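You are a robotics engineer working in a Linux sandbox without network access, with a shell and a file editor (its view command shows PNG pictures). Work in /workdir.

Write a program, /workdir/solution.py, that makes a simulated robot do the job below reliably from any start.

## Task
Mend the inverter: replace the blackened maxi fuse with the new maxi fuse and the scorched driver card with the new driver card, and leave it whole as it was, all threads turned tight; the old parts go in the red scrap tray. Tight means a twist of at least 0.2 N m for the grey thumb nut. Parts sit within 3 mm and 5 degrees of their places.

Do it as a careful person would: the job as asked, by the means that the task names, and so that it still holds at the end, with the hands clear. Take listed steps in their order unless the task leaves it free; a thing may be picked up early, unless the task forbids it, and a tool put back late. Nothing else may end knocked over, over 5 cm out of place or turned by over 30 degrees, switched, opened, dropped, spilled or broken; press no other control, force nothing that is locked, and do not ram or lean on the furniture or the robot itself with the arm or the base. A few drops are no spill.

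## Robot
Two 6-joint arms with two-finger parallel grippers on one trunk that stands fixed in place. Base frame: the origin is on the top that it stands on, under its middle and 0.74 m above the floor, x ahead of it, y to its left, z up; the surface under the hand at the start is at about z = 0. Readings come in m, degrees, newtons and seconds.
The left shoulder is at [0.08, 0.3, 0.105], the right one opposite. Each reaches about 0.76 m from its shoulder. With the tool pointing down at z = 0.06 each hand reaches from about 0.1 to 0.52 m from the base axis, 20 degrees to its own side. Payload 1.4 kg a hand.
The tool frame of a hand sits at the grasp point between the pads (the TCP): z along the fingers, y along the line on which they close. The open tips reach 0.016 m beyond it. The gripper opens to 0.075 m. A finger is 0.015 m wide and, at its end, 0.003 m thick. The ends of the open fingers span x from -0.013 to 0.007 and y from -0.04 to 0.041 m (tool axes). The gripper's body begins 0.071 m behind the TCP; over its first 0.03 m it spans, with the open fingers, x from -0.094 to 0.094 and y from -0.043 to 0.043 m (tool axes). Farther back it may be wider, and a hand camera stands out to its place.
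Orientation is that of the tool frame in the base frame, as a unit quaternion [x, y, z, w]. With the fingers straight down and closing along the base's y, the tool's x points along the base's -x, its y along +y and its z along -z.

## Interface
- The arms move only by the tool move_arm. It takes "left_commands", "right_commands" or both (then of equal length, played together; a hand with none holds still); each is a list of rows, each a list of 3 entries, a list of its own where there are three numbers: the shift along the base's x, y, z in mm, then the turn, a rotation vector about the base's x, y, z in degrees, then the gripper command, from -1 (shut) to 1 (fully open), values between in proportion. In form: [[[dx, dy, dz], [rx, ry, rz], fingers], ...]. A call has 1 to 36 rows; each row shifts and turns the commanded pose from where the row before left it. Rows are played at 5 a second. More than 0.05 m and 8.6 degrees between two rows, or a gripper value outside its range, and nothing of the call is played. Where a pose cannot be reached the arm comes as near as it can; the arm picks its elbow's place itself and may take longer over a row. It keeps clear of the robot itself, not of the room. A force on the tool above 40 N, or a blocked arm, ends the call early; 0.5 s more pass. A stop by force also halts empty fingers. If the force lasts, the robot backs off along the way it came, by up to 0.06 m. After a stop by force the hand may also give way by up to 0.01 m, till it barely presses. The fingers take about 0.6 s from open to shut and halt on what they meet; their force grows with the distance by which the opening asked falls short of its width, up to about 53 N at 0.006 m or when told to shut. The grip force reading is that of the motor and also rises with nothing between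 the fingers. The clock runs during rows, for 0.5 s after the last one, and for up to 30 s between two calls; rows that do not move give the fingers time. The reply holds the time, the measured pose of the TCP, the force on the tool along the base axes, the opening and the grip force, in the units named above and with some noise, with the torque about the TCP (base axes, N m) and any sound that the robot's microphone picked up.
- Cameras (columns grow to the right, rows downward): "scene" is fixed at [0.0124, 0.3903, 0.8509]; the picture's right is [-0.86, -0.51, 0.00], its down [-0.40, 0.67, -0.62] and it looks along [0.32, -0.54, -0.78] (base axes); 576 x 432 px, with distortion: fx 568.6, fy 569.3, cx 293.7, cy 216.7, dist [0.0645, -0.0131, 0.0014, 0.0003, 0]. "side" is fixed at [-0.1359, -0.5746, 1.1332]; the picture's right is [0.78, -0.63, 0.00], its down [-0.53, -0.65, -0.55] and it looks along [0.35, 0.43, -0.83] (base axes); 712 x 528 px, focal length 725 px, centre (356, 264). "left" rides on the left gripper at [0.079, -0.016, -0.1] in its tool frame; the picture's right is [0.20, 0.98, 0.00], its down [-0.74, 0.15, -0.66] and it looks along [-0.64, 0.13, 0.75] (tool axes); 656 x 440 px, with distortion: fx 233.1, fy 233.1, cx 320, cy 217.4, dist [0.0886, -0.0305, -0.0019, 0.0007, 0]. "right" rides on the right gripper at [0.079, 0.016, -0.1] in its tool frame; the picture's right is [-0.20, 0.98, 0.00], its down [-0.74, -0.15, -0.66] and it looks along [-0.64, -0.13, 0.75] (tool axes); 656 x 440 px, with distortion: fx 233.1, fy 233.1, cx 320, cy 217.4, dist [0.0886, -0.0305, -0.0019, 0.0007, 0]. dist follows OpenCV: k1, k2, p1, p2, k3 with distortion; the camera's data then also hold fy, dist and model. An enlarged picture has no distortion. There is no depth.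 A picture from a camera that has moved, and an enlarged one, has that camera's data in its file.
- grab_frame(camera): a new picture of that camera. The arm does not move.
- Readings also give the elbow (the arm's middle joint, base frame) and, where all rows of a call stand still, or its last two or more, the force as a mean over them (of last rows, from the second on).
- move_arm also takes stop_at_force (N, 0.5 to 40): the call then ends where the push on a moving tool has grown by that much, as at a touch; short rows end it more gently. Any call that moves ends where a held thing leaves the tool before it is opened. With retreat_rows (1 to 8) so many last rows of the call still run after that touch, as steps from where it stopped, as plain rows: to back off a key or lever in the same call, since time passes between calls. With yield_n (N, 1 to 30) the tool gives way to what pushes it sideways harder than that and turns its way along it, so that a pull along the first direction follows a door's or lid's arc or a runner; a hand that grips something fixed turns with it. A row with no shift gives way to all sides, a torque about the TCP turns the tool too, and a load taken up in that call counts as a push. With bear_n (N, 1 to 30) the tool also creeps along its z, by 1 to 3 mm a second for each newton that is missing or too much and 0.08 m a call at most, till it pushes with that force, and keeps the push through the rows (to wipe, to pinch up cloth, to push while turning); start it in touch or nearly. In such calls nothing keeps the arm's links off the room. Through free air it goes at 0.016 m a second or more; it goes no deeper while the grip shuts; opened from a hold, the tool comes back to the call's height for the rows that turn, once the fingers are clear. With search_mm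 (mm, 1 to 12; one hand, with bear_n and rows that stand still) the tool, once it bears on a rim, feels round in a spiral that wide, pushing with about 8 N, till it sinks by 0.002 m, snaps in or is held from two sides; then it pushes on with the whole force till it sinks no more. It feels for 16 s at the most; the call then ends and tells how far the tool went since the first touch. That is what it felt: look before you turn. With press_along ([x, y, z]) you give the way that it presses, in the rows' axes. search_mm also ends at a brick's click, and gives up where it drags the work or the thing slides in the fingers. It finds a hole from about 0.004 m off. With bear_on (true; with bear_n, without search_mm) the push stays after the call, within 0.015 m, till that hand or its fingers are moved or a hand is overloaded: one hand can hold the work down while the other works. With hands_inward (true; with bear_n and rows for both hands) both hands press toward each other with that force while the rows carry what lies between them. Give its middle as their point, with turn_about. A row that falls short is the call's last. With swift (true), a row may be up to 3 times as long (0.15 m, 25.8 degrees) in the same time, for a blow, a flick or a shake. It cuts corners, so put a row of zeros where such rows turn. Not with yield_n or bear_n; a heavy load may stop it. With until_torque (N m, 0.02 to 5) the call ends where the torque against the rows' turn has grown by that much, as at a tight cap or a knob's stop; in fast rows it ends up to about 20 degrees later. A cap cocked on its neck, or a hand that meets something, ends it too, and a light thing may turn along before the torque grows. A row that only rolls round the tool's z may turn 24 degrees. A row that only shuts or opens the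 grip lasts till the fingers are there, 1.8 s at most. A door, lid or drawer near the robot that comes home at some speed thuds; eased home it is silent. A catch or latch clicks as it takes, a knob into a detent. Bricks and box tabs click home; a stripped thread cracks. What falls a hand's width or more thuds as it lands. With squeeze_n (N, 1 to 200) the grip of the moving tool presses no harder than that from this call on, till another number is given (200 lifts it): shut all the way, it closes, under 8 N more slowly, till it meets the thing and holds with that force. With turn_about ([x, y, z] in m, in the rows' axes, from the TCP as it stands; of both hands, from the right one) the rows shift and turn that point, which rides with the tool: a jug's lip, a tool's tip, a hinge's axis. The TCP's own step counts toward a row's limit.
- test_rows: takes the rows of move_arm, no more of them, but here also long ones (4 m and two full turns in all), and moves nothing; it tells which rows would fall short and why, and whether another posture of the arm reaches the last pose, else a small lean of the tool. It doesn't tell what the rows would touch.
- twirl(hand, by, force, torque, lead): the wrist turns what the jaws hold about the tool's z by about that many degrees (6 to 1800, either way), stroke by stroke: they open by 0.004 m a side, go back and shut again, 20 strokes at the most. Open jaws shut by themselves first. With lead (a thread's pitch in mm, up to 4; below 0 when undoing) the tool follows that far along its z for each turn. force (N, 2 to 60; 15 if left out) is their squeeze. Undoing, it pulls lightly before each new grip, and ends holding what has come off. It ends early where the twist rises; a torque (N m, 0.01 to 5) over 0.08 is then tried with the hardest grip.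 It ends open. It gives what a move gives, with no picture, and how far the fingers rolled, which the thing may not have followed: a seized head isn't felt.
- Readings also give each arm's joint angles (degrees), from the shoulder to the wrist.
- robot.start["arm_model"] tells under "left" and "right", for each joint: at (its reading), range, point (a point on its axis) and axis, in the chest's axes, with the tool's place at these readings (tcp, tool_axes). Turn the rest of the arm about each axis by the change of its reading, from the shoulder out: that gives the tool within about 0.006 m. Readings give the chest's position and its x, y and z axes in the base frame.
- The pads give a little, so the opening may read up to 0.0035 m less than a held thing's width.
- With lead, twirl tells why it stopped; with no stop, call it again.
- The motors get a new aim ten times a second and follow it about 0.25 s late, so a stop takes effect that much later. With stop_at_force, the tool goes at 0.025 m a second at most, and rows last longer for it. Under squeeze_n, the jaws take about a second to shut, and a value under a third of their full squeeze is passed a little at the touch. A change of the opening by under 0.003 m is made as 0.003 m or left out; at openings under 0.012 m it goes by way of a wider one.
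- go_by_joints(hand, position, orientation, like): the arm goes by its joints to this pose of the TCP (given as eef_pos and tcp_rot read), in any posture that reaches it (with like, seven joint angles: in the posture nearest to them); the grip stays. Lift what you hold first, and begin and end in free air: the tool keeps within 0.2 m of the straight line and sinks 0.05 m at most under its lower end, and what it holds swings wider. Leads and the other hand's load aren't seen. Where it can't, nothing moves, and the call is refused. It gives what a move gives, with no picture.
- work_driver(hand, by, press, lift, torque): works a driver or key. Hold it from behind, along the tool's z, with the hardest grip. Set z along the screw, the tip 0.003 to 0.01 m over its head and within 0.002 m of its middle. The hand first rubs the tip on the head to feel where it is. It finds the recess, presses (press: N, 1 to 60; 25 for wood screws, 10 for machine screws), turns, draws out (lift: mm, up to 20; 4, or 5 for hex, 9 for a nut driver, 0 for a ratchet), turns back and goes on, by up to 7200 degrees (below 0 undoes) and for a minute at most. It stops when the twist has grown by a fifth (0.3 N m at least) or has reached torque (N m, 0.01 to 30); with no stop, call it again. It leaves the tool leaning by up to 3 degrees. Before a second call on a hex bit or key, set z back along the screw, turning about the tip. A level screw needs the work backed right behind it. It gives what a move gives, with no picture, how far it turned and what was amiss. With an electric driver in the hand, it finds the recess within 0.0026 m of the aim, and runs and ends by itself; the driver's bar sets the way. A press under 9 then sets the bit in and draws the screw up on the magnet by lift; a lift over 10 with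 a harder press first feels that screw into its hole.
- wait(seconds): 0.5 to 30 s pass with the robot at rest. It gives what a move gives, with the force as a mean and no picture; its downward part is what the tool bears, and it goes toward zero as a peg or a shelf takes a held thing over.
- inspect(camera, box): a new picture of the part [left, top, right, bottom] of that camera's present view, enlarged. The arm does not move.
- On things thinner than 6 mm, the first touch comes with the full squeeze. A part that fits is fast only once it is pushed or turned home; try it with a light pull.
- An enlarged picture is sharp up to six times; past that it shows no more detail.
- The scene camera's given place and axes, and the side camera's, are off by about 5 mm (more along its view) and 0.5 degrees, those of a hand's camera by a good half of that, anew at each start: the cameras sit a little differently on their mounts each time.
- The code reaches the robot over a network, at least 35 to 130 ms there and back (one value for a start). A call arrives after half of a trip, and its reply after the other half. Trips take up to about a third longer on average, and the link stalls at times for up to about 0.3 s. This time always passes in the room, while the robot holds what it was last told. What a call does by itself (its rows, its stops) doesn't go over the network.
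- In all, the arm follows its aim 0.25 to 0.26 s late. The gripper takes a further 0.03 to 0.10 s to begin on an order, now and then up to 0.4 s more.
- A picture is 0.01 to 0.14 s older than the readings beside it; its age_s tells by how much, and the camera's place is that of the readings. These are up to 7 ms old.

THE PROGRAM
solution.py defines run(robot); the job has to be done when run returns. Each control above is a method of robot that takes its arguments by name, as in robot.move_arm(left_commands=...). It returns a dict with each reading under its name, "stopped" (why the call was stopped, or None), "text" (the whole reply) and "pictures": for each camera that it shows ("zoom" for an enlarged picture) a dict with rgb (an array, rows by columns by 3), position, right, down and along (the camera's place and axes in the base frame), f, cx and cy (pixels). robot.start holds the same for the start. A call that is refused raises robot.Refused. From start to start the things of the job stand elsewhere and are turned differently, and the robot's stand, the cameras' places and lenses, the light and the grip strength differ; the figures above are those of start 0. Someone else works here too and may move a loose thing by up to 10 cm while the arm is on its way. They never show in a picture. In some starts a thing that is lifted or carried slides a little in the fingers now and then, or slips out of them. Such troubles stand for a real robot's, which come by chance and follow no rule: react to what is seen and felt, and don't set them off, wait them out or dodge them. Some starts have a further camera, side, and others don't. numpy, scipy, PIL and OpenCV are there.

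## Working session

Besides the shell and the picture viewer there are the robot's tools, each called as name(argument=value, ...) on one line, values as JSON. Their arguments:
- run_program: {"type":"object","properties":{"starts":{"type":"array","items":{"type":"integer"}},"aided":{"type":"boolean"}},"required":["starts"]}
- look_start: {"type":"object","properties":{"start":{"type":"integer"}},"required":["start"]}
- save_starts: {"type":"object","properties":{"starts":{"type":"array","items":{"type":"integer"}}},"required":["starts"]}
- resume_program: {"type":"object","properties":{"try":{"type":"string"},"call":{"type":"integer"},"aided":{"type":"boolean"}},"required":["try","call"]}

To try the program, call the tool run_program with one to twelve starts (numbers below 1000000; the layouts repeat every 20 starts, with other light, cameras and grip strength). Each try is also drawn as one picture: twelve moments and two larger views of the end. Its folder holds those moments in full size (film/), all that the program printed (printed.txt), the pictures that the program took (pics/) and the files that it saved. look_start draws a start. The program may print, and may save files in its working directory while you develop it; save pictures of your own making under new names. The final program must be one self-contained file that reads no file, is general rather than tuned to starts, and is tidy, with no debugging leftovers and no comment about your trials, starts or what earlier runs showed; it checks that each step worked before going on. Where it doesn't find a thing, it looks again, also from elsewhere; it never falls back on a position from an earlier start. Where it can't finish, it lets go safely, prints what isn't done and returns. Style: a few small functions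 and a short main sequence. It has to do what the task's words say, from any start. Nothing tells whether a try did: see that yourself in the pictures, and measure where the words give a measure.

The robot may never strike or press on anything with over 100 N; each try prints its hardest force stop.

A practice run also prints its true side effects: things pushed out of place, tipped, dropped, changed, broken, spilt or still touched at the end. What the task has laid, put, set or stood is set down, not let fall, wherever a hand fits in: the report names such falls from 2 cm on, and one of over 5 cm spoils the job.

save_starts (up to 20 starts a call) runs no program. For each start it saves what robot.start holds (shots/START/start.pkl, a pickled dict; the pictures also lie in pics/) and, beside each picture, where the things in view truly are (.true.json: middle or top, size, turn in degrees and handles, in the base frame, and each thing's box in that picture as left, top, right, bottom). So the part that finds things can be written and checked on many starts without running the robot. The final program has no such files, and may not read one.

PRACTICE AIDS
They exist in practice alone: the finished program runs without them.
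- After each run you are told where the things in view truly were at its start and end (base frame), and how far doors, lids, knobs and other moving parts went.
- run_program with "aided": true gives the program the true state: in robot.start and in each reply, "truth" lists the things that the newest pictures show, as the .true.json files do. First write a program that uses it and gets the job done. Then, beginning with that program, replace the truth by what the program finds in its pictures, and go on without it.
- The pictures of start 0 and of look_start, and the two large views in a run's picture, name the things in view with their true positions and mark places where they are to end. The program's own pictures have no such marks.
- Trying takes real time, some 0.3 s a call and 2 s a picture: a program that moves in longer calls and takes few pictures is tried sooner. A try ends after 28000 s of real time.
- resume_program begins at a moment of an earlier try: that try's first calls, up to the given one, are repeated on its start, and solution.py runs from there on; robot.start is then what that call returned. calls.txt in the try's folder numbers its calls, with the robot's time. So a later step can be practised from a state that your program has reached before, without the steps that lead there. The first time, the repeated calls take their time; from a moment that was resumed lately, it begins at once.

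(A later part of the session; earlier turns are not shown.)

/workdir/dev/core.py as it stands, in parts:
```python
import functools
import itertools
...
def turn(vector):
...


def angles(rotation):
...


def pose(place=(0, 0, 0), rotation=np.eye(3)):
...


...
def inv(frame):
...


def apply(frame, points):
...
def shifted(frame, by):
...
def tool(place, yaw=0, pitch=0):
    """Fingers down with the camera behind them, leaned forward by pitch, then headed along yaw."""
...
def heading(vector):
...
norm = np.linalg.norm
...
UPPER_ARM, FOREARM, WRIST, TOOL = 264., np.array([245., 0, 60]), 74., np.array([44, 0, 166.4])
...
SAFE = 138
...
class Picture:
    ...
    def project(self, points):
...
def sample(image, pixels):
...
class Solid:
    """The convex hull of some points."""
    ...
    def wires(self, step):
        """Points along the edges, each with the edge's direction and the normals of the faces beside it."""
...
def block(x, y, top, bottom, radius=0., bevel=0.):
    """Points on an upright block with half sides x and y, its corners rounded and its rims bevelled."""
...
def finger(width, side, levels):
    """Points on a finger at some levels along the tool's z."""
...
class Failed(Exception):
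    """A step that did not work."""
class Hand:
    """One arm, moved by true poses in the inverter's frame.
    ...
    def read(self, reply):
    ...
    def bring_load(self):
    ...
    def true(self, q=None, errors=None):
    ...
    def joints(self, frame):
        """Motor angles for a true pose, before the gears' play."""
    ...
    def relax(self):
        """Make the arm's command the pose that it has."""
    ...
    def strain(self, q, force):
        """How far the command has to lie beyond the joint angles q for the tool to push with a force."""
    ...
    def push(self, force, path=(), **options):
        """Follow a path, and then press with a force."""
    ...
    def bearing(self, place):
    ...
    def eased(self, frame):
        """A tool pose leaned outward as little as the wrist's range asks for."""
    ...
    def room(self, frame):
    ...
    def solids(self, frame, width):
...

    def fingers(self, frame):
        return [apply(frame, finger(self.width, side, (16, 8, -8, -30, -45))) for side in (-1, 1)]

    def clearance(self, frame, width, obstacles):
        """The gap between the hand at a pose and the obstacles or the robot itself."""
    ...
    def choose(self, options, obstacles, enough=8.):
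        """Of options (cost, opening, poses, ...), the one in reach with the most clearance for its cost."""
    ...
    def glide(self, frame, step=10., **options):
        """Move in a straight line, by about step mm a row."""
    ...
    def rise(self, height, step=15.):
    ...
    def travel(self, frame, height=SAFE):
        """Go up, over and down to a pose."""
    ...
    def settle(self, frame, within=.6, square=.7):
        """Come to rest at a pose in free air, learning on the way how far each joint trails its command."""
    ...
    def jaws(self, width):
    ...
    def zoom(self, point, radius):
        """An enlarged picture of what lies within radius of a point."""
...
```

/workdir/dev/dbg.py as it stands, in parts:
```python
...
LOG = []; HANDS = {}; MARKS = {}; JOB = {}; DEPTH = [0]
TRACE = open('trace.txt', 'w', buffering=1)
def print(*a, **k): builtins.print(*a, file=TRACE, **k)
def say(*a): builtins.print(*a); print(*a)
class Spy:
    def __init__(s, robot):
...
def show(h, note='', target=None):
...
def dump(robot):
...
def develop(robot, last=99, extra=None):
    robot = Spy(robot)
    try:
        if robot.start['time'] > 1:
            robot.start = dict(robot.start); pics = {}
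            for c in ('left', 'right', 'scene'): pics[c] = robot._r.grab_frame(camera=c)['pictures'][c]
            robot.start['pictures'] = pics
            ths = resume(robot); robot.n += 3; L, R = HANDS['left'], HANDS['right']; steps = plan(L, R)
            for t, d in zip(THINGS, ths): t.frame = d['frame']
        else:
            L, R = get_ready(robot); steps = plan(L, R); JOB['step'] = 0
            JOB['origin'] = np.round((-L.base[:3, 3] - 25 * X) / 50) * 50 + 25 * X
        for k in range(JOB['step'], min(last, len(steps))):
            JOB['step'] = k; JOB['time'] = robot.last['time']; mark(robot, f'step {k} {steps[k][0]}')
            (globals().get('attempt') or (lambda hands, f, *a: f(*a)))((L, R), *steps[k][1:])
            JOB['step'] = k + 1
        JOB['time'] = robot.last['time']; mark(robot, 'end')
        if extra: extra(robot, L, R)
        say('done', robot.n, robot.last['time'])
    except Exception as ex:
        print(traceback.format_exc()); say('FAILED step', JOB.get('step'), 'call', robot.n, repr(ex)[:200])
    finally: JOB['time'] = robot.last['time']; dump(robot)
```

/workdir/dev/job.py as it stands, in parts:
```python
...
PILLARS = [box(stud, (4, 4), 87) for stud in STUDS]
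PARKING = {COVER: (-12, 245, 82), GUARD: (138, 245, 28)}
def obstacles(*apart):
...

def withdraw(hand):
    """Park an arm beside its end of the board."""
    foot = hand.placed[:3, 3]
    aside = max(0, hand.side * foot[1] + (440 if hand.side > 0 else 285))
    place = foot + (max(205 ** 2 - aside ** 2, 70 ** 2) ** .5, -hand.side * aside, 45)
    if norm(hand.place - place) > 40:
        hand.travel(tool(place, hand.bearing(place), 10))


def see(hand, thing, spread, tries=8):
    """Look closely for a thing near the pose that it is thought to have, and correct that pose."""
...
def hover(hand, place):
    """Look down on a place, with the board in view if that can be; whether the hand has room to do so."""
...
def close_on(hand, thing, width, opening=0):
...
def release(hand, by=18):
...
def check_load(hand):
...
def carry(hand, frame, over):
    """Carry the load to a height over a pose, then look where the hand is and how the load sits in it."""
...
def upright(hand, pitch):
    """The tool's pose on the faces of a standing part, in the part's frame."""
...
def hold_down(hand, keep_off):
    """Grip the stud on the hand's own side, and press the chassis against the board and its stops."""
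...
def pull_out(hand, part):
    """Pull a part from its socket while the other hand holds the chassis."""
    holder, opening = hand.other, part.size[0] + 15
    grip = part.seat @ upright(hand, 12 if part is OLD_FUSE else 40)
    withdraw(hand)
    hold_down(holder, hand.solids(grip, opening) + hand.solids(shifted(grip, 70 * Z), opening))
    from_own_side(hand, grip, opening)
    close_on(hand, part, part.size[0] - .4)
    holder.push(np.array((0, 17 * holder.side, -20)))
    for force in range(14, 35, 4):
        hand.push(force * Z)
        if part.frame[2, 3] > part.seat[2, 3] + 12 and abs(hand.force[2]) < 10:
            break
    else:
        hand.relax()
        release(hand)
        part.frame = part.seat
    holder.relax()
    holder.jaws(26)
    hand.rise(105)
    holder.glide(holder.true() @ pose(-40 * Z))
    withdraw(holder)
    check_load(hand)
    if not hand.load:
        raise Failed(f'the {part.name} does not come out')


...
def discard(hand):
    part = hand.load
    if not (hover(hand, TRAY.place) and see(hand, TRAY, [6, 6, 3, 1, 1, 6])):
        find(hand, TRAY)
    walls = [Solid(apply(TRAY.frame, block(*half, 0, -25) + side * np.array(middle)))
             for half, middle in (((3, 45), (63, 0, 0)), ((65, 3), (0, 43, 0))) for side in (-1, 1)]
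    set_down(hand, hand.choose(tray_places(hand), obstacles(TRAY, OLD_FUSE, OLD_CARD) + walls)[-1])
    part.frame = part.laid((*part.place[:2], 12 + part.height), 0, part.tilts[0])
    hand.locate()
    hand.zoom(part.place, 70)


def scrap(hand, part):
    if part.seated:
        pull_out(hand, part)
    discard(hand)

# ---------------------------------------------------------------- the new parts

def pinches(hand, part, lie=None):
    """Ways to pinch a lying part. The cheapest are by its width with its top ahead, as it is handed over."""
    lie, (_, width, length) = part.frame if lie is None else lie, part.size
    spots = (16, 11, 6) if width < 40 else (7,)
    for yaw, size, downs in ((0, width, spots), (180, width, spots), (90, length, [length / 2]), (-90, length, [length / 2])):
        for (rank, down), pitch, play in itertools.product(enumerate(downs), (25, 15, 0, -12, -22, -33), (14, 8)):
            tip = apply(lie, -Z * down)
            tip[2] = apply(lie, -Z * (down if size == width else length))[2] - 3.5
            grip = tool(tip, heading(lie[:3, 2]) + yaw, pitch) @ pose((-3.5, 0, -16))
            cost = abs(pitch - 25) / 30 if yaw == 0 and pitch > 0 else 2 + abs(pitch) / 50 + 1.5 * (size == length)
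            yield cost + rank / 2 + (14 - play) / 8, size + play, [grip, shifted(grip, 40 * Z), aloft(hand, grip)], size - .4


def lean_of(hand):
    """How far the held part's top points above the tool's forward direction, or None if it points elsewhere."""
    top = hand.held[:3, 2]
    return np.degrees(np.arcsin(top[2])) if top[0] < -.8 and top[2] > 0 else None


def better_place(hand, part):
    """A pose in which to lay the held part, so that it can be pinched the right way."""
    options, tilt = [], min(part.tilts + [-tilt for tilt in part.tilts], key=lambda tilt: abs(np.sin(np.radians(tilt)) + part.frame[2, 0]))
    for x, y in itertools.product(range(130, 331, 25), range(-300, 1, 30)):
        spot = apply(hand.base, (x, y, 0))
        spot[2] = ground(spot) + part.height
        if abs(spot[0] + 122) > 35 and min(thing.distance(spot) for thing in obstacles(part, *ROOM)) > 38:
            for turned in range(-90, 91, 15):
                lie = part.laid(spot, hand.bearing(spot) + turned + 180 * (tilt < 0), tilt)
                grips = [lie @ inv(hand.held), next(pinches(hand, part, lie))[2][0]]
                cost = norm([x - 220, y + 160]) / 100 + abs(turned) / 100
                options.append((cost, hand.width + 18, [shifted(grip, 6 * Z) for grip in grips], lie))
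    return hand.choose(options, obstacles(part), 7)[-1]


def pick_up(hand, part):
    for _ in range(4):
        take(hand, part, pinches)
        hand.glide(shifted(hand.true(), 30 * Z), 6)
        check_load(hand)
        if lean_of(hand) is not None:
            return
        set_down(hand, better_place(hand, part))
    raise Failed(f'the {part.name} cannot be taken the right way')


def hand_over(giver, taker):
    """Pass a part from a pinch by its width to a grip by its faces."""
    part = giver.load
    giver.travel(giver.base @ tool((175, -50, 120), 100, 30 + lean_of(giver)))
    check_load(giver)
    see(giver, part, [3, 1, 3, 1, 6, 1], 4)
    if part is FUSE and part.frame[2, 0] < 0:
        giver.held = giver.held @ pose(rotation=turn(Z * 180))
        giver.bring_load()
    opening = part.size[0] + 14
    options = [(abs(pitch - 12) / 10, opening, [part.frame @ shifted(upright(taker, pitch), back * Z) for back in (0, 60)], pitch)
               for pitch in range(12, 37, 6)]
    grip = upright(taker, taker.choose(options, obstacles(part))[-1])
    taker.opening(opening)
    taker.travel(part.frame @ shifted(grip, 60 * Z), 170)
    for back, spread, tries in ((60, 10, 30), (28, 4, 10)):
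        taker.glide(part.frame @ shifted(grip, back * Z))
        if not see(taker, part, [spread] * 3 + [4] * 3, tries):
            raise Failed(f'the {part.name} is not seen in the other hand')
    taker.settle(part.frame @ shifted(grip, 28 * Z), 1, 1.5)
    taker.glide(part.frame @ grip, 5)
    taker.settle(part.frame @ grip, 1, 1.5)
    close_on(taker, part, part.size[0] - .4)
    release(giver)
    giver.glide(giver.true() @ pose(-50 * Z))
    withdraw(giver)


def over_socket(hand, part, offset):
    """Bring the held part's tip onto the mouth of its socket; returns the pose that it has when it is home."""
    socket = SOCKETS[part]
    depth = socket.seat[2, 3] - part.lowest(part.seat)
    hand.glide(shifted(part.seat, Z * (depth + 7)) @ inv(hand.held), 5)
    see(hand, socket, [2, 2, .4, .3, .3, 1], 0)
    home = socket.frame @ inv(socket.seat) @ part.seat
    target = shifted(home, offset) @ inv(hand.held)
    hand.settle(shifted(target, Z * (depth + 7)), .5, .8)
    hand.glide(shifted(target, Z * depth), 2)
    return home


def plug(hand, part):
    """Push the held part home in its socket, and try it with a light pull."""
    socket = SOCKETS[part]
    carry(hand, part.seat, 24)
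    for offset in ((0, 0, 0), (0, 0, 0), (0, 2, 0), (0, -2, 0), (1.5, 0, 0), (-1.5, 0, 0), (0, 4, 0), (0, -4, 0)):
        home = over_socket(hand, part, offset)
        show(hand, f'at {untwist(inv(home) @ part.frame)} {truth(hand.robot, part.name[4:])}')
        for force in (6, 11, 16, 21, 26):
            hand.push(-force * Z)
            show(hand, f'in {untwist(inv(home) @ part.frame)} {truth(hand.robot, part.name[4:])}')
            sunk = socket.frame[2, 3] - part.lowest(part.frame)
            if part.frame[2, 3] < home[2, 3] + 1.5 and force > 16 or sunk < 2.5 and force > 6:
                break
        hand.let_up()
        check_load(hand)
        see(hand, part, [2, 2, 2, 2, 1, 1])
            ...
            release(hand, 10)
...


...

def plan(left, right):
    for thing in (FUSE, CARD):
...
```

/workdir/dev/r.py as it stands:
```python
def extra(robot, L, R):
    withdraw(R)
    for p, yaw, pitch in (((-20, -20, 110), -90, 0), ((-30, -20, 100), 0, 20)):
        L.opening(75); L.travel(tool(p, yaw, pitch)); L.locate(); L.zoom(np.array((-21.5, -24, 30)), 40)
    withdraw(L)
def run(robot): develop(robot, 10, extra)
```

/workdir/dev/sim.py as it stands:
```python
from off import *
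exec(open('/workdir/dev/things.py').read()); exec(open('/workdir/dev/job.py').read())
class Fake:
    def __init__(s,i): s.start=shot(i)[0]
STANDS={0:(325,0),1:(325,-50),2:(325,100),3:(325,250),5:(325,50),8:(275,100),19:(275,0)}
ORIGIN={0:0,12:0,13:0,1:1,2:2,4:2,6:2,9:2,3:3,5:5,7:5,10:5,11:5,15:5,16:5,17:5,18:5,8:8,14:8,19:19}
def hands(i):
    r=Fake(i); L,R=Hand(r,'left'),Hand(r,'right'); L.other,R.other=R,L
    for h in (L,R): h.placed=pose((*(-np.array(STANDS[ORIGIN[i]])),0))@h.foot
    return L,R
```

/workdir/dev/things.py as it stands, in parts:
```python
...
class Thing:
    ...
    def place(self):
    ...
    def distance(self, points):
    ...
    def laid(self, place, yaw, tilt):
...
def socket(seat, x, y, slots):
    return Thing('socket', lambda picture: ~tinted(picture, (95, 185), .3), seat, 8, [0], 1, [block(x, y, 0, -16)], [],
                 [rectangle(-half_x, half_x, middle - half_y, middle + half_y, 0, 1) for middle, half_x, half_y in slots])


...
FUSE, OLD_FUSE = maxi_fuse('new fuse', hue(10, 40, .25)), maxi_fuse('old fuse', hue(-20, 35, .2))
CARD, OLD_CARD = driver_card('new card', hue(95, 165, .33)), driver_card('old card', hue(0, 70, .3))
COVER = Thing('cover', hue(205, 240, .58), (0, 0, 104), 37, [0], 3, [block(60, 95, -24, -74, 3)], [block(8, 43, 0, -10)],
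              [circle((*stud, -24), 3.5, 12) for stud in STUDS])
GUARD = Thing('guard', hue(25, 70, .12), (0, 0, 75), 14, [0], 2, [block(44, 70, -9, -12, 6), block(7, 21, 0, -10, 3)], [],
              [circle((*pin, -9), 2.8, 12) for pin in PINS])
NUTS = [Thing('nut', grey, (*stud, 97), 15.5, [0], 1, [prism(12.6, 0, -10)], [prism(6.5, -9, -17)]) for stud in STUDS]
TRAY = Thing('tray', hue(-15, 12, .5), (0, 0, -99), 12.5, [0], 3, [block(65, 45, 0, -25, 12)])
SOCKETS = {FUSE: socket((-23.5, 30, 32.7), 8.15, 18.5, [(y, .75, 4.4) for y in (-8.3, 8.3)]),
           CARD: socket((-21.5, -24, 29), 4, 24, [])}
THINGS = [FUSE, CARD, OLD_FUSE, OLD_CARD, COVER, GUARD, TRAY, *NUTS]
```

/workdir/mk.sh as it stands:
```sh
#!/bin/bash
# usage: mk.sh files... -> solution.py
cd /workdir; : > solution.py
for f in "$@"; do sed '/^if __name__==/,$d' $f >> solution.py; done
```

View /tmp/m.png

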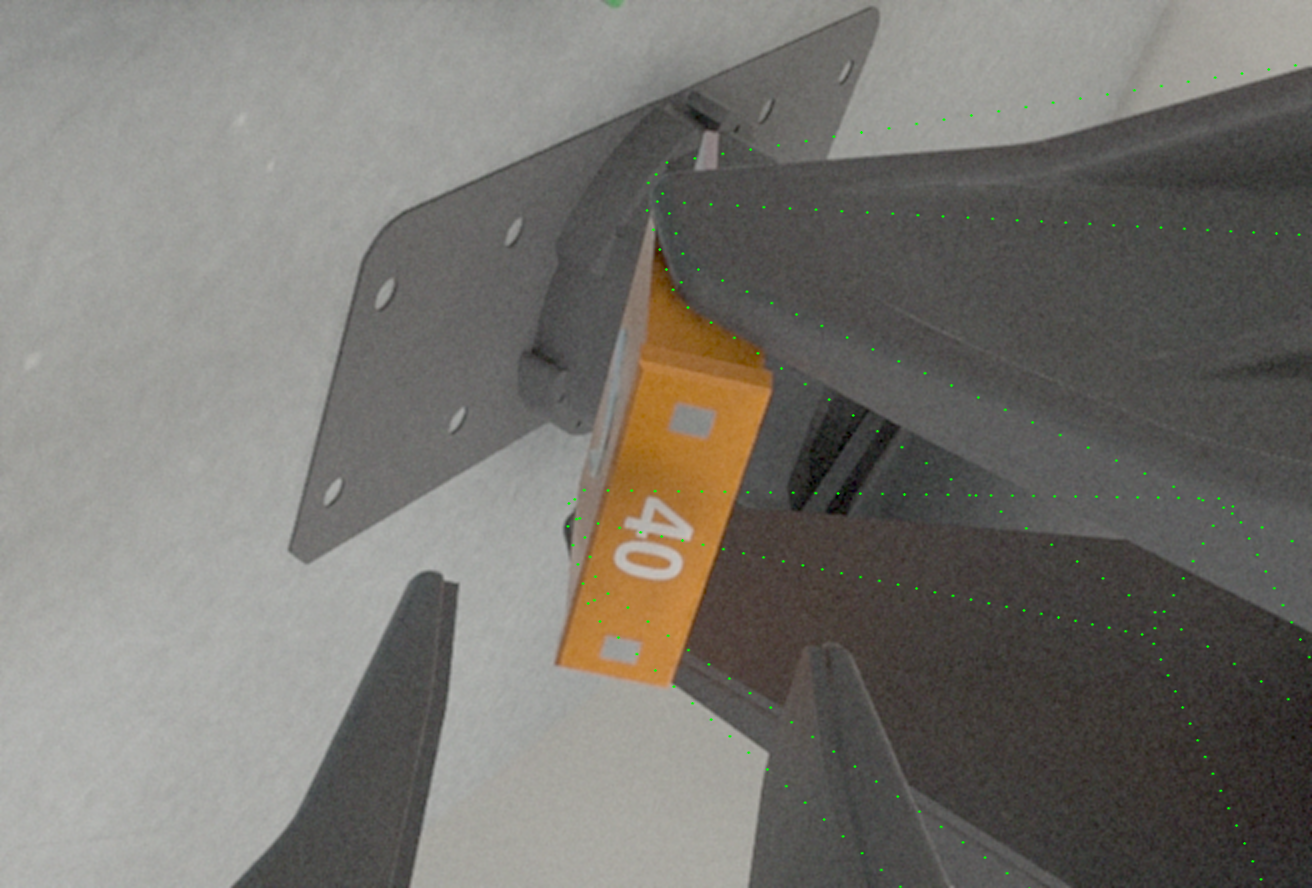

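```bash
cd /workdir; export PYTHONPATH=$PYTHONPATH:/workdir/dev; cat > /tmp/a.py <<'E'
from sim import *
l,r=hands(19)
def dense(w): return np.vstack([Solid(finger(w,s,(16,8,-8,-30,-45))).wires(1.5)[:,:3] for s in (-1,1)])
for part,downs in ((FUSE,(16,11,6)),(CARD,(7,))):
  lie=part.laid((0,0,10),0,part.tilts[0]); w=part.size[1]
  for down in downs:
   for gp in (15,25,35):
    tip=apply(lie,-Z*down); tip[2]-=3.5
    G=inv(lie)@tool(tip,heading(lie[:3,2]),gp)@pose((-3.5,0,-16))
    gs=r.solids(G,w-1); best=[]
    for op in (10,14):
      P=dense(part.size[0]+op)
      for dy in (0,3,5,7):
        for depth in (6,3):
          for pitch in (12,20,28):
            g=shifted(upright(l,pitch),(0,dy,6-depth))
            c=min(min(s.distance(apply(shifted(g,b*Z),P)).min() for s in gs) for b in (0,5,12,25))
            best.append((round(c,1),op,dy,depth,pitch))
    print(part.name,down,gp,'now',[b[0] for b in best if b[1:]==(14,0,6,12)],sorted([b for b in best if b[3]==6])[-2:],sorted(best)[-2:])
print()
for i in STANDS:
    l,r=hands(i); COVER.frame=pose(PARKING[COVER]); GUARD.frame=pose(PARKING[GUARD]); out=[]
    for n in NUTS: n.frame=pose((118,0,25))
    for pitch in (25,32,40):
        grip=OLD_CARD.seat@upright(r,pitch); q=r.joints(grip); r.q=q
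        for k in (0,.5):
            d=(1-k)*Z+k*(apply(grip,-TOOL)-grip[:3,3])/172; d/=d[2]
            fly=r.true(q+r.strain(q,22*d)); keep=r.solids(grip,27)+r.solids(fly,27)
            stud=np.array((-51,86,73))
            g=max((round(l.clearance(f,26,obstacles(*PILLARS)+keep)),p) for p in range(25,61,5) for f in [tool(stud,-90,p)@pose(-8*Z)] if l.room(f)>3)
            out.append((pitch,k,(fly[:3,3]-grip[:3,3]).round().astype(int).tolist(),g))
    print(i,*out)
E
python3 /tmp/a.py | sed 's/np.float64//g'
```

```text
new fuse 16 15 now [(-3.0)] [((-0.6), 10, 5, 6, 12), ((-0.5), 10, 0, 6, 28)] [((0.3), 10, 3, 3, 12), ((0.5), 10, 0, 3, 28)]
new fuse 16 25 now [(-0.9)] [((1.5), 10, 0, 6, 28), ((1.5), 14, 0, 6, 28)] [((2.7), 10, 3, 3, 12), ((2.8), 10, 0, 3, 28)]
new fuse 16 35 now [(1.4)] [((3.3), 10, 0, 6, 28), ((3.3), 14, 0, 6, 28)] [((3.9), 14, 0, 3, 28), ((4.4), 10, 0, 3, 28)]
new fuse 11 15 now [(-3.4)] [((-2.2), 10, 3, 6, 20), ((-2.2), 10, 5, 6, 12)] [((-1.1), 10, 3, 3, 20), ((-1.0), 10, 5, 3, 12)]
new fuse 11 25 now [(-2.7)] [((-0.3), 10, 5, 6, 12), ((0.0), 10, 0, 6, 28)] [((0.7), 14, 0, 3, 28), ((0.8), 10, 0, 3, 28)]
new fuse 11 35 now [(-0.9)] [((1.5), 10, 0, 6, 28), ((1.5), 14, 0, 6, 28)] [((2.5), 14, 0, 3, 28), ((2.8), 10, 0, 3, 28)]
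new fuse 6 15 now [(-3.6)] [((-3.1), 10, 0, 6, 20), ((-3.1), 10, 5, 6, 12)] [((-2.9), 10, 0, 3, 20), ((-2.7), 10, 3, 3, 20)]
new fuse 6 25 now [(-3.1)] [((-1.9), 10, 0, 6, 28), ((-1.6), 10, 3, 6, 20)] [((-0.8), 10, 5, 3, 12), ((-0.7), 10, 0, 3, 28)]
new fuse 6 35 now [(-2.7)] [((-0.3), 10, 5, 6, 12), ((0.1), 10, 0, 6, 28)] [((0.8), 10, 0, 3, 28), ((0.8), 14, 0, 3, 28)]
new card 7 15 now [(-4.0)] [((-1.1), 14, 3, 6, 20), ((-0.4), 10, 3, 6, 20)] [((-0.4), 14, 3, 3, 20), ((0.5), 10, 3, 3, 20)]
new card 7 25 now [(-2.2)] [((2.5), 14, 3, 6, 20), ((3.0), 10, 3, 6, 20)] [((3.3), 14, 3, 3, 20), ((3.8), 10, 3, 3, 20)]
new card 7 35 now [(0.5)] [((5.2), 14, 3, 6, 20), ((5.3), 10, 3, 6, 20)] [((5.9), 14, 3, 3, 20), ((6.2), 10, 3, 3, 20)]

0 (25, 0, [26, 36, 69], (6, 40)) (25, 0.5, [24, 27, 63], (6, 40)) (32, 0, [30, 43, 79], (6, 40)) (32, 0.5, [27, 29, 68], (14, 35)) (40, 0, [31, 47, 91], (10, 35)) (40, 0.5, [30, 30, 74], (18, 35))
1 (25, 0, [28, 32, 59], (6, 40)) (25, 0.5, [26, 24, 54], (6, 40)) (32, 0, [31, 38, 68], (7, 35)) (32, 0.5, [28, 25, 59], (14, 35)) (40, 0, [32, 42, 78], (14, 35)) (40, 0.5, [31, 25, 63], (18, 35))
2 (25, 0, [21, 40, 90], (7, 35)) (25, 0.5, [19, 30, 83], (12, 35)) (32, 0, [24, 48, 104], (6, 40)) (32, 0.5, [23, 33, 90], (16, 35)) (40, 0, [26, 53, 120], (8, 35)) (40, 0.5, [27, 35, 98], (18, 35))
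3 (25, 0, [-7, -12, 418], (5, 30)) (25, 0.5, [-5, -15, 414], (5, 30)) (32, 0, [13, 41, 144], (14, 30)) (32, 0.5, [15, 27, 129], (14, 30)) (40, 0, [16, 49, 167], (19, 30)) (40, 0.5, [20, 32, 142], (22, 30))
5 (25, 0, [24, 39, 79], (6, 40)) (25, 0.5, [22, 29, 72], (9, 35)) (32, 0, [27, 46, 91], (6, 40)) (32, 0.5, [26, 32, 78], (15, 35)) (40, 0, [29, 51, 105], (6, 40)) (40, 0.5, [29, 33, 85], (18, 35))
8 (25, 0, [19, 44, 86], (6, 40)) (25, 0.5, [17, 34, 78], (7, 35)) (32, 0, [22, 53, 100], (6, 40)) (32, 0.5, [21, 37, 85], (12, 35)) (40, 0, [24, 58, 118], (6, 40)) (40, 0.5, [24, 40, 94], (15, 35))
19 (25, 0, [25, 41, 65], (5, 40)) (25, 0.5, [22, 31, 58], (6, 40)) (32, 0, [28, 48, 77], (6, 40)) (32, 0.5, [25, 34, 64], (10, 35)) (40, 0, [30, 52, 91], (6, 40)) (40, 0.5, [28, 35, 71], (18, 35))
```

```bash
cd /workdir; export PYTHONPATH=$PYTHONPATH:/workdir/dev; python3 - <<'E'
s=open('dev/things.py').read()
s=s.replace("[block(x, y, 0, -16)]","[block(x, y, 0, 17 - seat[2])]")
s=s.replace("CARD: socket((-21.5, -24, 29), 4, 24, [])","CARD: socket((-21.5, -24, 29), 4.5, 24, [(-13, 1.1, 5.35), (7, 1.1, 11.3)])")
open('dev/things.py','w').write(s)

s=open('dev/job.py').read()
s=s.replace('''    withdraw(hand)
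    hold_down(holder, hand.solids(grip, opening) + hand.solids(shifted(grip, 70 * Z), opening))''','''    way = Z + (apply(grip, -TOOL) - grip[:3, 3]) / norm(TOOL)
    way, links = way / way[2], hand.joints(grip)
    sprung = hand.true(links + hand.strain(links, 23 * way))
    withdraw(hand)
    hold_down(holder, hand.solids(grip, opening) + hand.solids(sprung, opening))''')
s=s.replace('''    for force in range(14, 35, 4):
        hand.push(force * Z)''','''    for force in range(19, 36, 4):
        hand.push(force * way)''')
s=s.replace("spots = (16, 11, 6) if width < 40 else (7,)","spots = (17, 12, 6) if width < 40 else (7,)")
s=s.replace("(25, 15, 0, -12, -22, -33), (14, 8)","(35, 26, 15, 0, -12, -22, -33), (14, 8)")
s=s.replace("cost = abs(pitch - 25) / 30 if yaw == 0 and pitch > 0 else","cost = (35 - pitch) / 15 if yaw == 0 and pitch > 20 and rank == 0 else")
a=s.index("def lean_of"); b=s.index("def better_place")
s=s[:a]+'''def by_faces(hand, pitch):
    """A grip on a part's faces, in the part's frame, that passes between the fingers that pinch its width."""
    return shifted(upright(hand, pitch), (0, (30 - pitch) / 5, 2.5))


def ready_to_pass(hand):
    """Whether the pinched part's top points ahead and leaves the other hand's fingers room."""
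    part = hand.load
    if part is FUSE and hand.held[2, 0] > 0:
        hand.held = hand.held @ pose(rotation=turn(Z * 180))
        hand.bring_load()
    grip = part.frame @ pose(rotation=turn(Z * 90 * (1 + np.sign(hand.held[2, 0])))) @ by_faces(hand.other, 12)
    edges = np.vstack([Solid(points).wires(2)[:, :3] for points in hand.fingers(grip, part.size[0] + 11)])
    return hand.held[0, 2] < -.75 and min(Solid(points).distance(edges).min() for points in hand.fingers(hand.true())) > 0


'''+s[b:]
s=s.replace("if lean_of(hand) is not None:","if ready_to_pass(hand):")
a=s.index("def hand_over"); b=s.index("def over_socket")
s=s[:a]+'''def hand_over(giver, taker):
    """Pass a part from a pinch by its width to a grip by its faces."""
    part = giver.load
    giver.travel(giver.base @ tool((175, -50, 120), 100, 30 + np.degrees(np.arcsin(giver.held[2, 2]))))
    check_load(giver)
    see(giver, part, [3, 1, 3, 1, 6, 1], 4)
    opening = part.size[0] + 11
    options = [(abs(pitch - 12) / 10, opening, [part.frame @ shifted(by_faces(taker, pitch), back * Z) for back in (0, 60)], pitch)
               for pitch in range(12, 37, 6)]
    grip = by_faces(taker, taker.choose(options, obstacles(part))[-1])
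    taker.opening(opening)
    taker.travel(part.frame @ shifted(grip, 60 * Z), 170)
    for back, spread, tries in ((60, 10, 30), (26, 4, 10), (16, 2, 4), (0, 2, 4)):
        taker.glide(part.frame @ shifted(grip, back * Z), max(4, back / 4))
        if not see(taker, part, [spread] * 3 + [min(spread, 4)] * 3, tries):
            raise Failed(f'the {part.name} is not seen in the other hand')
        if back < 20:
            taker.settle(part.frame @ shifted(grip, back * Z), 1, 1.5)
    close_on(taker, part, part.size[0] - .4)
    release(giver)
    giver.glide(giver.true() @ pose(-50 * Z))
    withdraw(giver)


'''+s[b:]
s=s.replace("carry(hand, part.seat, 24)","carry(hand, part.seat, 30)")
a=s.index("    part.frame = part.laid((*part.place[:2], 12 + part.height)"); b=s.index("def scrap")
s=s[:a]+'''    part.frame = part.laid((*part.place[:2], 12 + part.height), 0, part.tilts[0])
    hover(hand, TRAY.place + 50 * Z)
    picture = hand.zoom(TRAY.place, 85)
    floor = apply(TRAY.frame, np.stack(np.broadcast_arrays(np.arange(-58, 59)[:, None], np.arange(-38, 39), -12), -1))
    covered = sample(np.float32(~TRAY.colour(picture)), picture.project(floor))[norm(floor - part.place, axis=2) < 45].sum()
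    show(hand, f'covered {covered:.0f}')
    if covered < .35 * part.size[1] * part.size[2]:
        raise Failed(f'the {part.name} is not in the tray')


'''+s[b:]
s=s.replace('''def plan(left, right):''','''def recover(hand):
    """Bring a hand back into free air after a step has failed."""
    hand.relax()
    if not hand.load:
        hand.jaws(max(hand.width + 12, 26))
    hand.rise(SAFE)


def attempt(hands, step, *arguments):
    """Do a step, and again from where things stand if it fails; whether it worked."""
    for _ in range(4):
        try:
            step(*arguments)
            return True
        except Failed as trouble:
            print(f'Trouble: {trouble}.')
            for hand in sorted(hands, key=lambda hand: -hand.place[2]):
                with contextlib.suppress(Failed):
                    recover(hand)
    return False


def plan(left, right):''')
open('dev/job.py','w').write(s)

s=open('dev/core.py').read()
s=s.replace('''    def fingers(self, frame):
        return [apply(frame, finger(self.width, side,''','''    def fingers(self, frame, width=None):
        return [apply(frame, finger(width or self.width, side,''')
s=s.replace("import functools","import contextlib\nimport functools")
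open('dev/core.py','w').write(s)
s=open('dev/dbg.py').read()
s=s.replace("            (globals().get('attempt') or (lambda hands, f, *a: f(*a)))((L, R), *steps[k][1:])","            if not attempt((L, R), *steps[k][1:]): raise Failed('gave up')")
s=s.replace("def print(*a, **k): builtins.print(*a, file=TRACE, **k)","def print(*a, **k):\n    builtins.print(*a, file=TRACE, **k)\n    if str(a[0]).startswith('Trouble'): builtins.print(JOB.get('step'), LOG[-1]['n'], *a)")
open('dev/dbg.py','w').write(s)
E
echo 'def run(robot): develop(robot, 14)' > dev/r.py
./mk.sh dev/core.py dev/things.py dev/job.py dev/dbg.py dev/r.py; python3 -c "import solution"; rm -f trace.txt; grep -n " 93[78]\.[0-9] s" runs/022_start19/calls.txt
cat > /tmp/a.py <<'E'
from sim import *
l,r=hands(19)
for part in (FUSE,CARD):
  for tilt in part.tilts:
    lie=part.laid((-100,-200,12),20,tilt); out=[]
    for cost,op,(g,*_),w in pinches(r,part,lie):
        if op>w+10:
            r.q=r.joints(g); r.width=w-1; r.load=part; r.held=inv(r.true())@lie; r.bring_load()
            if ready_to_pass(r): out.append(round(cost,2))
    print(part.name,tilt,out,r.held[2,0].round(2))
E
python3 /tmp/a.py
```

```text
610:610 937.6 s move_arm
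611:611 937.7 s grab_frame
612:612 937.9 s inspect
new fuse -90 [0.0, 0.6, np.float64(2.3), np.float64(3.2), np.float64(3.02), np.float64(3.7)] -0.84
new card -80 [0.0, 0.6] -0.83
new card 80 [0.0, 0.6] 0.83
```

```bash
cd /workdir; export PYTHONPATH=$PYTHONPATH:/workdir/dev; python3 - <<'E'
s=open('dev/job.py').read()
s=s.replace("grip = part.frame @ pose(rotation=turn(Z * 90 * (1 + np.sign(hand.held[2, 0])))) @ by_faces(hand.other, 12)","grip = part.frame @ by_faces(hand.other, 12)")
open('dev/job.py','w').write(s)
E
cat > /tmp/a.py <<'E'
from sim import *
COVER.frame=pose(PARKING[COVER]); GUARD.frame=pose(PARKING[GUARD]); FUSE.frame=FUSE.seat
for n in NUTS: n.frame=pose((118,0,25))
for i in (0,3,8,19):
 l,r=hands(i)
 for part in (CARD,):
  for tilt in part.tilts:
    lie=part.laid((-100,-200,12),20,tilt)
    for cost,op,(g,*_),w in pinches(r,part,lie):
        if op>w+10 and cost<1:
            held=inv(g)@lie; G=r.eased(r.base @ tool((175, -50, 120), 100, 30 + np.degrees(np.arcsin(held[2, 2])))); f=G@held; part.frame=f
            print(i,tilt,cost,round(r.room(G)),[[round(l.room(f@shifted(by_faces(l,p),b*Z))) for b in (0,60)] for p in (12,24,36)], [round(min(l.clearance(f@shifted(by_faces(l,p),b*Z),23,obstacles(part)) for b in (0,60))) for p in (12,24,36)])
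E
python3 /tmp/a.py; ./mk.sh dev/core.py dev/things.py dev/job.py dev/dbg.py dev/r.py
```

```text
0 -80 0.0 36 [[20, 17], [12, 6], [-1, -14]] [40, 33, 35]
0 -80 0.6 44 [[20, 18], [13, 6], [0, -13]] [38, 32, 33]
0 80 0.0 36 [[22, 22], [21, 20], [22, 21]] [23, 4, -12]
0 80 0.6 44 [[22, 21], [21, 20], [22, 21]] [22, 3, -11]
3 -80 0.0 36 [[20, 17], [12, 6], [-1, -14]] [54, 63, 61]
3 -80 0.6 44 [[20, 18], [13, 6], [0, -13]] [53, 62, 61]
3 80 0.0 36 [[22, 22], [21, 20], [22, 21]] [23, 4, -12]
3 80 0.6 44 [[22, 21], [21, 20], [22, 21]] [22, 3, -11]
8 -80 0.0 36 [[20, 17], [12, 6], [-1, -14]] [35, 27, 20]
8 -80 0.6 44 [[20, 18], [13, 6], [0, -13]] [35, 26, 19]
8 80 0.0 36 [[22, 22], [21, 20], [22, 21]] [23, 4, -12]
8 80 0.6 44 [[22, 21], [21, 20], [22, 21]] [22, 3, -11]
19 -80 0.0 36 [[20, 17], [12, 6], [-1, -14]] [35, 31, 26]
19 -80 0.6 44 [[20, 18], [13, 6], [0, -13]] [35, 30, 27]
19 80 0.0 36 [[22, 22], [21, 20], [22, 21]] [23, 4, -12]
19 80 0.6 44 [[22, 21], [21, 20], [22, 21]] [22, 3, -11]
```

resume_program(try="022_start19", call=612, aided=true)

```text
start 19: the program ran to its end; ended at 978 s after 37 calls; force stops 0; side effects: none; picture: runs/023_start19/film.png
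truly, at the start (base frame, m): inverter guard middle [0.275, 0.0, 0.069], turned -90.0 degrees; inverter cover middle [0.275, 0.0, 0.067], turned -90.0 degrees; new maxi fuse middle [0.064, -0.123, 0.005], turned 30.0 degrees; new driver card middle [0.16, -0.229, 0.012], turned -122.0 degrees; grey thumb nut middle [0.224, 0.086, 0.088], turned -90.0 degrees; grey thumb nut middle [0.326, 0.086, 0.088], turned -90.0 degrees; grey thumb nut middle [0.223, -0.086, 0.088], turned -90.0 degrees; grey thumb nut middle [0.326, -0.086, 0.088], turned -90.0 degrees; inv scrap top [0.338, -0.172, 0.012], turned -178.0 degrees; red scrap tray middle [0.338, -0.172, 0.021], turned -178.0 degrees; repair kit board middle [0.325, 0.0, 0.011], turned -90.0 degrees; inverter chassis middle [0.275, 0.006, 0.048], turned -90.0 degrees; inverter leaflet middle [0.593, 0.0, 0.133], turned -90.0 degrees
truly, at the end (base frame, m): inverter guard middle [0.412, 0.246, 0.022], turned -90.0 degrees; inverter cover middle [0.258, 0.247, 0.045], turned -90.0 degrees; new maxi fuse middle [0.251, 0.03, 0.037], turned -90.0 degrees; new driver card middle [0.158, -0.228, 0.011], turned -120.0 degrees; grey thumb nut middle [0.391, 0.084, 0.017], turned -104.0 degrees; grey thumb nut middle [0.424, 0.056, 0.017], turned -116.0 degrees; grey thumb nut middle [0.391, -0.083, 0.017], turned -137.0 degrees; grey thumb nut middle [0.421, -0.059, 0.017], turned -118.0 degrees; blackened maxi fuse middle [0.301, -0.188, 0.017], turned -41.0 degrees; scorched driver card middle [0.365, -0.179, 0.016], turned -173.0 degrees; inv scrap top [0.338, -0.172, 0.012], turned -178.0 degrees; red scrap tray middle [0.338, -0.172, 0.021], turned -178.0 degrees; inverter chassis middle [0.275, 0.007, 0.048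], turned -90.0 degrees; repair kit board middle [0.325, 0.0, 0.011], turned -90.0 degrees; inverter leaflet middle [0.593, 0.0, 0.133], turned -90.0 degrees
resumed 022_start19/marks.pkl 612 miss 0.87 time 937.9 937.6
10 620 Trouble: the right arm was stopped on its way.
10 628 Trouble: the right arm was stopped on its way.
10 636 Trouble: the right arm was stopped on its way.
10 644 Trouble: the right arm was stopped on its way.
FAILED step 10 call 649 Failed('gave up')
```

```bash
cd /workdir; export PYTHONPATH=$PYTHONPATH:/workdir/dev; head -24 runs/023_start19/trace.txt | cut -c1-260; python3 mont.py 2 800 runs/023_start19/film/0[2-5]*
```

```text
resumed 022_start19/marks.pkl 612 miss 0.87 time 937.9 937.6
==== mark 617 step 10 fit the new card t=938
chose gap 5.2 64.0 yaw -213 pitch 0 [-129.2 -218.9   23.2] (np.float64(49.6),)
619 !! move_arm right hand out of reach, approached as far as the arm can: row 6 (row 6: the arm would meet the robot's body; short by 0.011 m and 0.0 degrees)
Trouble: the right arm was stopped on its way.
622 jaws 38 l p[ -0.8 287.4 149. ] F [ 0.6 -0.9  0. ] lag [-0.   0.   0.   0.1  0.1  0.1] w 38.6 0.0
624 jaws 76 r p[-126.8 -209.6   66. ] F [0.1 0.5 0.5] lag [-0.1 -0.1  0.3  1.2 -0.3 -0.1] w 74.8 0.0
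625 glide r p[-124.6 -206.7  135.8] e[ 2.2  2.9 -2.2][ 0.2 -0.1  0.1] F [-0.4 -1.  -2.7] lag [ 0.2  0.4 -1.   1.5 -0.4  0.1] w 75.1 0.0
chose gap 5.2 64.0 yaw -213 pitch 0 [-129.2 -218.9   23.2] (np.float64(49.6),)
627 !! move_arm right hand out of reach, approached as far as the arm can: row 6 (row 6: the arm would meet the robot's body; short by 0.013 m and 0.0 degrees)
Trouble: the right arm was stopped on its way.
630 jaws 51 l p[ -0.8 287.4 149.1] F [-0.5  0.3 -0.4] lag [-0.  -0.   0.  -0.   0.   0.1] w 50.5 0.2
632 jaws 76 r p[-127.2 -210.7   69. ] F [0.5 1.  1.7] lag [ 0.2  0.   0.3  1.2 -0.1  0.4] w 74.8 0.0
633 glide r p[-125.1 -207.5  135.5] e[ 2.1  3.2 -2.5][ 0.3 -0.2  0.1] F [ 1.  -1.8 -3.5] lag [-0.1  0.4 -1.1  1.7 -0.5 -0.2] w 74.8 0.1
chose gap 5.2 64.0 yaw -213 pitch 0 [-129.2 -218.9   23.2] (np.float64(49.6),)
635 !! move_arm right hand out of reach, approached as far as the arm can: row 6 (row 6: the arm would meet the robot's body; short by 0.013 m and 0.0 degrees)
Trouble: the right arm was stopped on its way.
638 jaws 62 l p[ -0.8 287.4 149.1] F [-0.4 -0.2  0.2] lag [ 0.  0. -0.  0.  0. -0.] w 62.6 0.0
640 jaws 76 r p[-127.5 -210.3   67.4] F [1.2 1.8 0.9] lag [-0.1  0.   0.2  1.2 -0.3 -0.1] w 74.8 0.0
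641 glide r p[-125.5 -207.9  135.4] e[ 2.1  2.4 -2.6][ 0.4 -0.2  0.2] F [-0.8 -1.4 -2.2] lag [ 0.2  0.7 -1.2  1.6 -0.3  0.2] w 74.8 0.0
chose gap 5.2 64.0 yaw -213 pitch 0 [-129.2 -218.9   23.2] (np.float64(49.6),)
643 !! move_arm right hand out of reach, approached as far as the arm can: row 6 (row 6: the arm would meet the robot's body; short by 0.013 m and 0.0 degrees)
Trouble: the right arm was stopped on its way.
646 jaws 75 l p[ -0.8 287.4 149.1] F [ 0.3 -0.1 -1.5] lag [0. 0. 0. 0. 0. 0.] w 74.5 0.1
```

View /tmp/m.png

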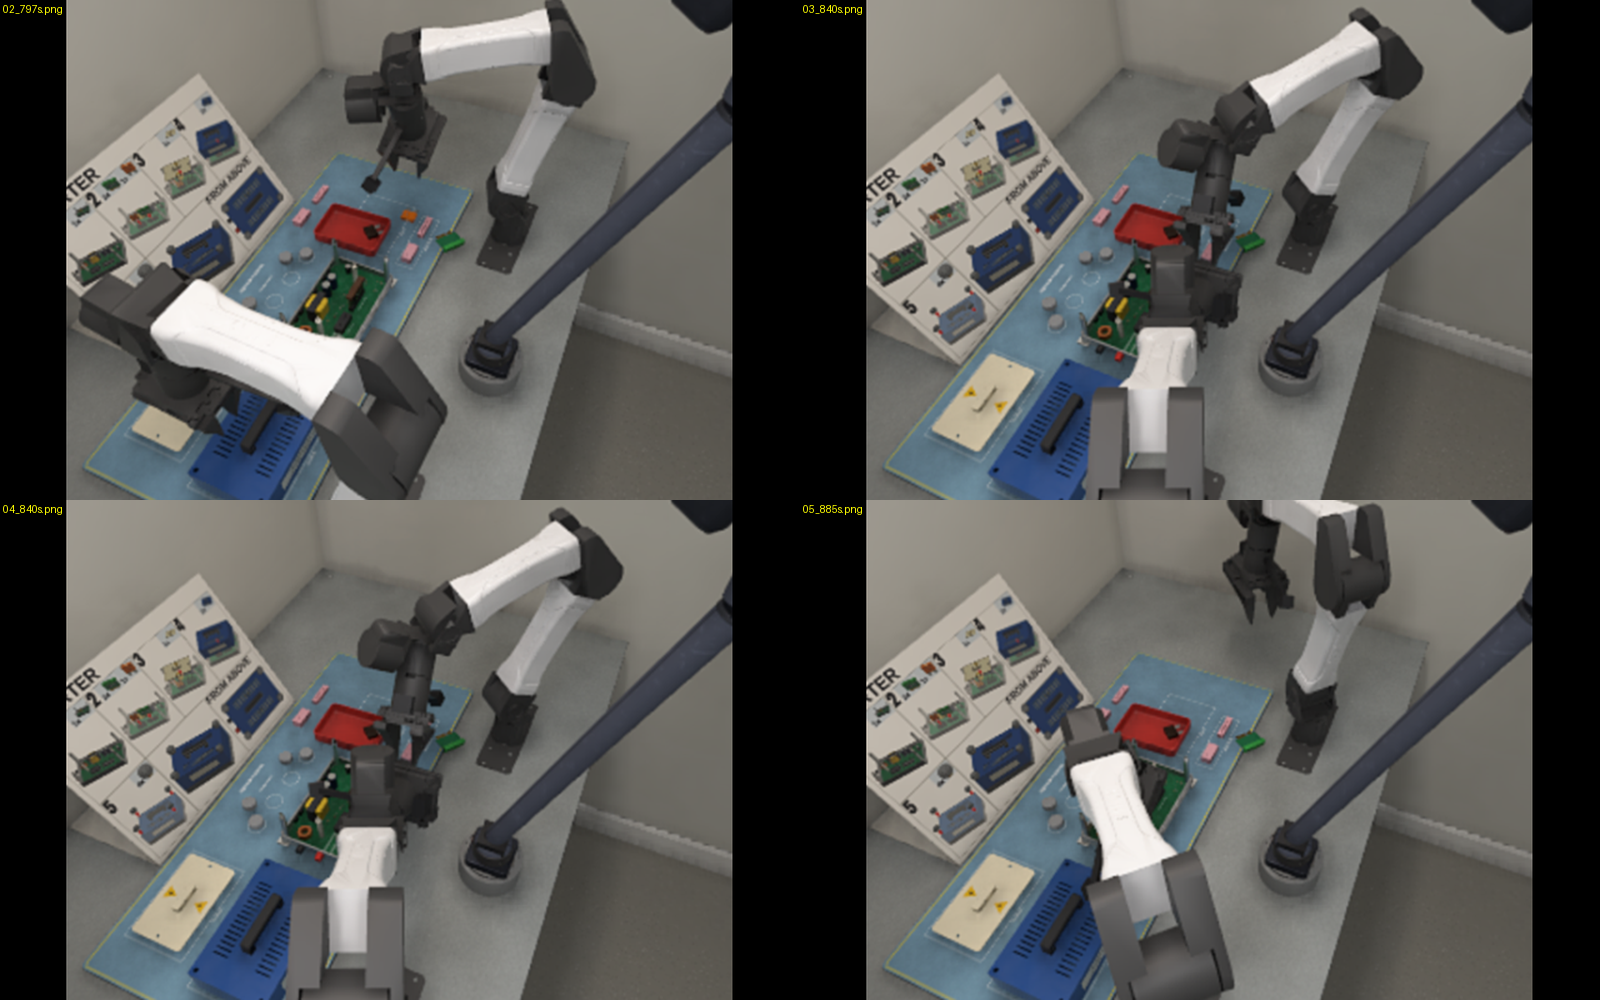

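```bash
cd /workdir; cat > dev/r2.py <<'E'
def run(robot):
    R = Hand(robot, 'right'); rng = np.random.default_rng(1); out = []
    now = R.true()
    def rows(frames):
        a, res = now, []
        for b in frames:
            res.append([(b[:3, 3] - a[:3, 3]).tolist(), angles(b[:3, :3] @ a[:3, :3].T).tolist(), 1]); a = b
        return res
    for k in range(260):
        if k % 2:
            b = rng.uniform(-20, 90); d = turn(Z * b) @ X; c = np.array([60, -300, 0.])
            far, near = c + 270 * d, c + 50 * d
        else:
            a = rng.uniform(-110, -10); d = turn(Z * a) @ X
            far, near = 240 * d, 30 * d; b = R.bearing(far)
        z = rng.choice([20, 50, 140]) * Z; yaw = b + rng.uniform(-100, 100); pitch = rng.uniform(-25, 35)
        f0, f1 = tool(far + z, yaw, pitch), tool(near + z, yaw, pitch)
        if R.room(f0) < 3: continue
        mid = pose((now[:3, 3] + f0[:3, 3]) / 2, turn(angles(f0[:3, :3] @ now[:3, :3].T) / 2) @ now[:3, :3])
        path = [pose(f0[:3, 3] + t * (f1 - f0)[:3, 3], f0[:3, :3]) for t in np.linspace(0, 1, 34)]
        try: r = robot.test_rows(right_commands=rows([mid] + path))
        except robot.Refused as ex: out.append((path, 'REFUSED ' + str(ex))); continue
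        out.append((path, r['text']))
    import pickle; pickle.dump(out, open('guard.pkl', 'wb')); print(len(out), out[0][1][:600], out[1][1][:600])
E
./mk.sh dev/core.py dev/r2.py
```

```text
(no output)
```

run_program(starts=[19])

```text
start 19: the program ran to its end; ended at 28 s after 230 calls; force stops 0; side effects: none; picture: runs/024_start19/film.png
truly, at the start (base frame, m): inverter guard middle [0.275, 0.0, 0.069], turned -90.0 degrees; inverter cover middle [0.275, 0.0, 0.067], turned -90.0 degrees; new maxi fuse middle [0.064, -0.123, 0.005], turned 30.0 degrees; new driver card middle [0.16, -0.229, 0.012], turned -122.0 degrees; grey thumb nut middle [0.224, 0.086, 0.088], turned -90.0 degrees; grey thumb nut middle [0.326, 0.086, 0.088], turned -90.0 degrees; grey thumb nut middle [0.223, -0.086, 0.088], turned -90.0 degrees; grey thumb nut middle [0.326, -0.086, 0.088], turned -90.0 degrees; inv scrap top [0.338, -0.172, 0.012], turned -178.0 degrees; red scrap tray middle [0.338, -0.172, 0.021], turned -178.0 degrees; repair kit board middle [0.325, 0.0, 0.011], turned -90.0 degrees; inverter chassis middle [0.275, 0.006, 0.048], turned -90.0 degrees; inverter leaflet middle [0.593, 0.0, 0.133], turned -90.0 degrees
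truly, at the end (base frame, m): inverter guard middle [0.275, 0.0, 0.069], turned -90.0 degrees; inverter cover middle [0.275, 0.0, 0.067], turned -90.0 degrees; new maxi fuse middle [0.064, -0.123, 0.005], turned 30.0 degrees; new driver card middle [0.16, -0.229, 0.012], turned -122.0 degrees; grey thumb nut middle [0.224, 0.086, 0.088], turned -90.0 degrees; grey thumb nut middle [0.326, 0.086, 0.088], turned -90.0 degrees; grey thumb nut middle [0.223, -0.086, 0.088], turned -90.0 degrees; grey thumb nut middle [0.326, -0.086, 0.088], turned -90.0 degrees; inv scrap top [0.338, -0.172, 0.012], turned -178.0 degrees; red scrap tray middle [0.338, -0.172, 0.021], turned -178.0 degrees; repair kit board middle [0.325, 0.0, 0.011], turned -90.0 degrees; inverter chassis middle [0.275, 0.006, 0.048], turned -90.0 degrees; inverter leaflet middle [0.593, 0.0, 0.133], turned -90.0 degrees
230 right hand would fall short: row 34, 35 (row 34: joint 4 at its end (1 is at the shoulder); short by 0.003 m and 0.0 degrees; no clear posture reaches the last pose from here) right hand would fall short: row 2, 3, 4, 5, 6, 7, 8, 9, 10, 11, 12, 13, 14, 15, 16, 17, 18, 19, 20, 21, 22, 23, 24, 25, 26, 27, 28, 29, 30, 31, 32, 33, 34, 35 (row 2: the arm would meet the robot's body; short by 0.079 m and 8.0 degrees; no clear posture reaches the last pose from here)
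```

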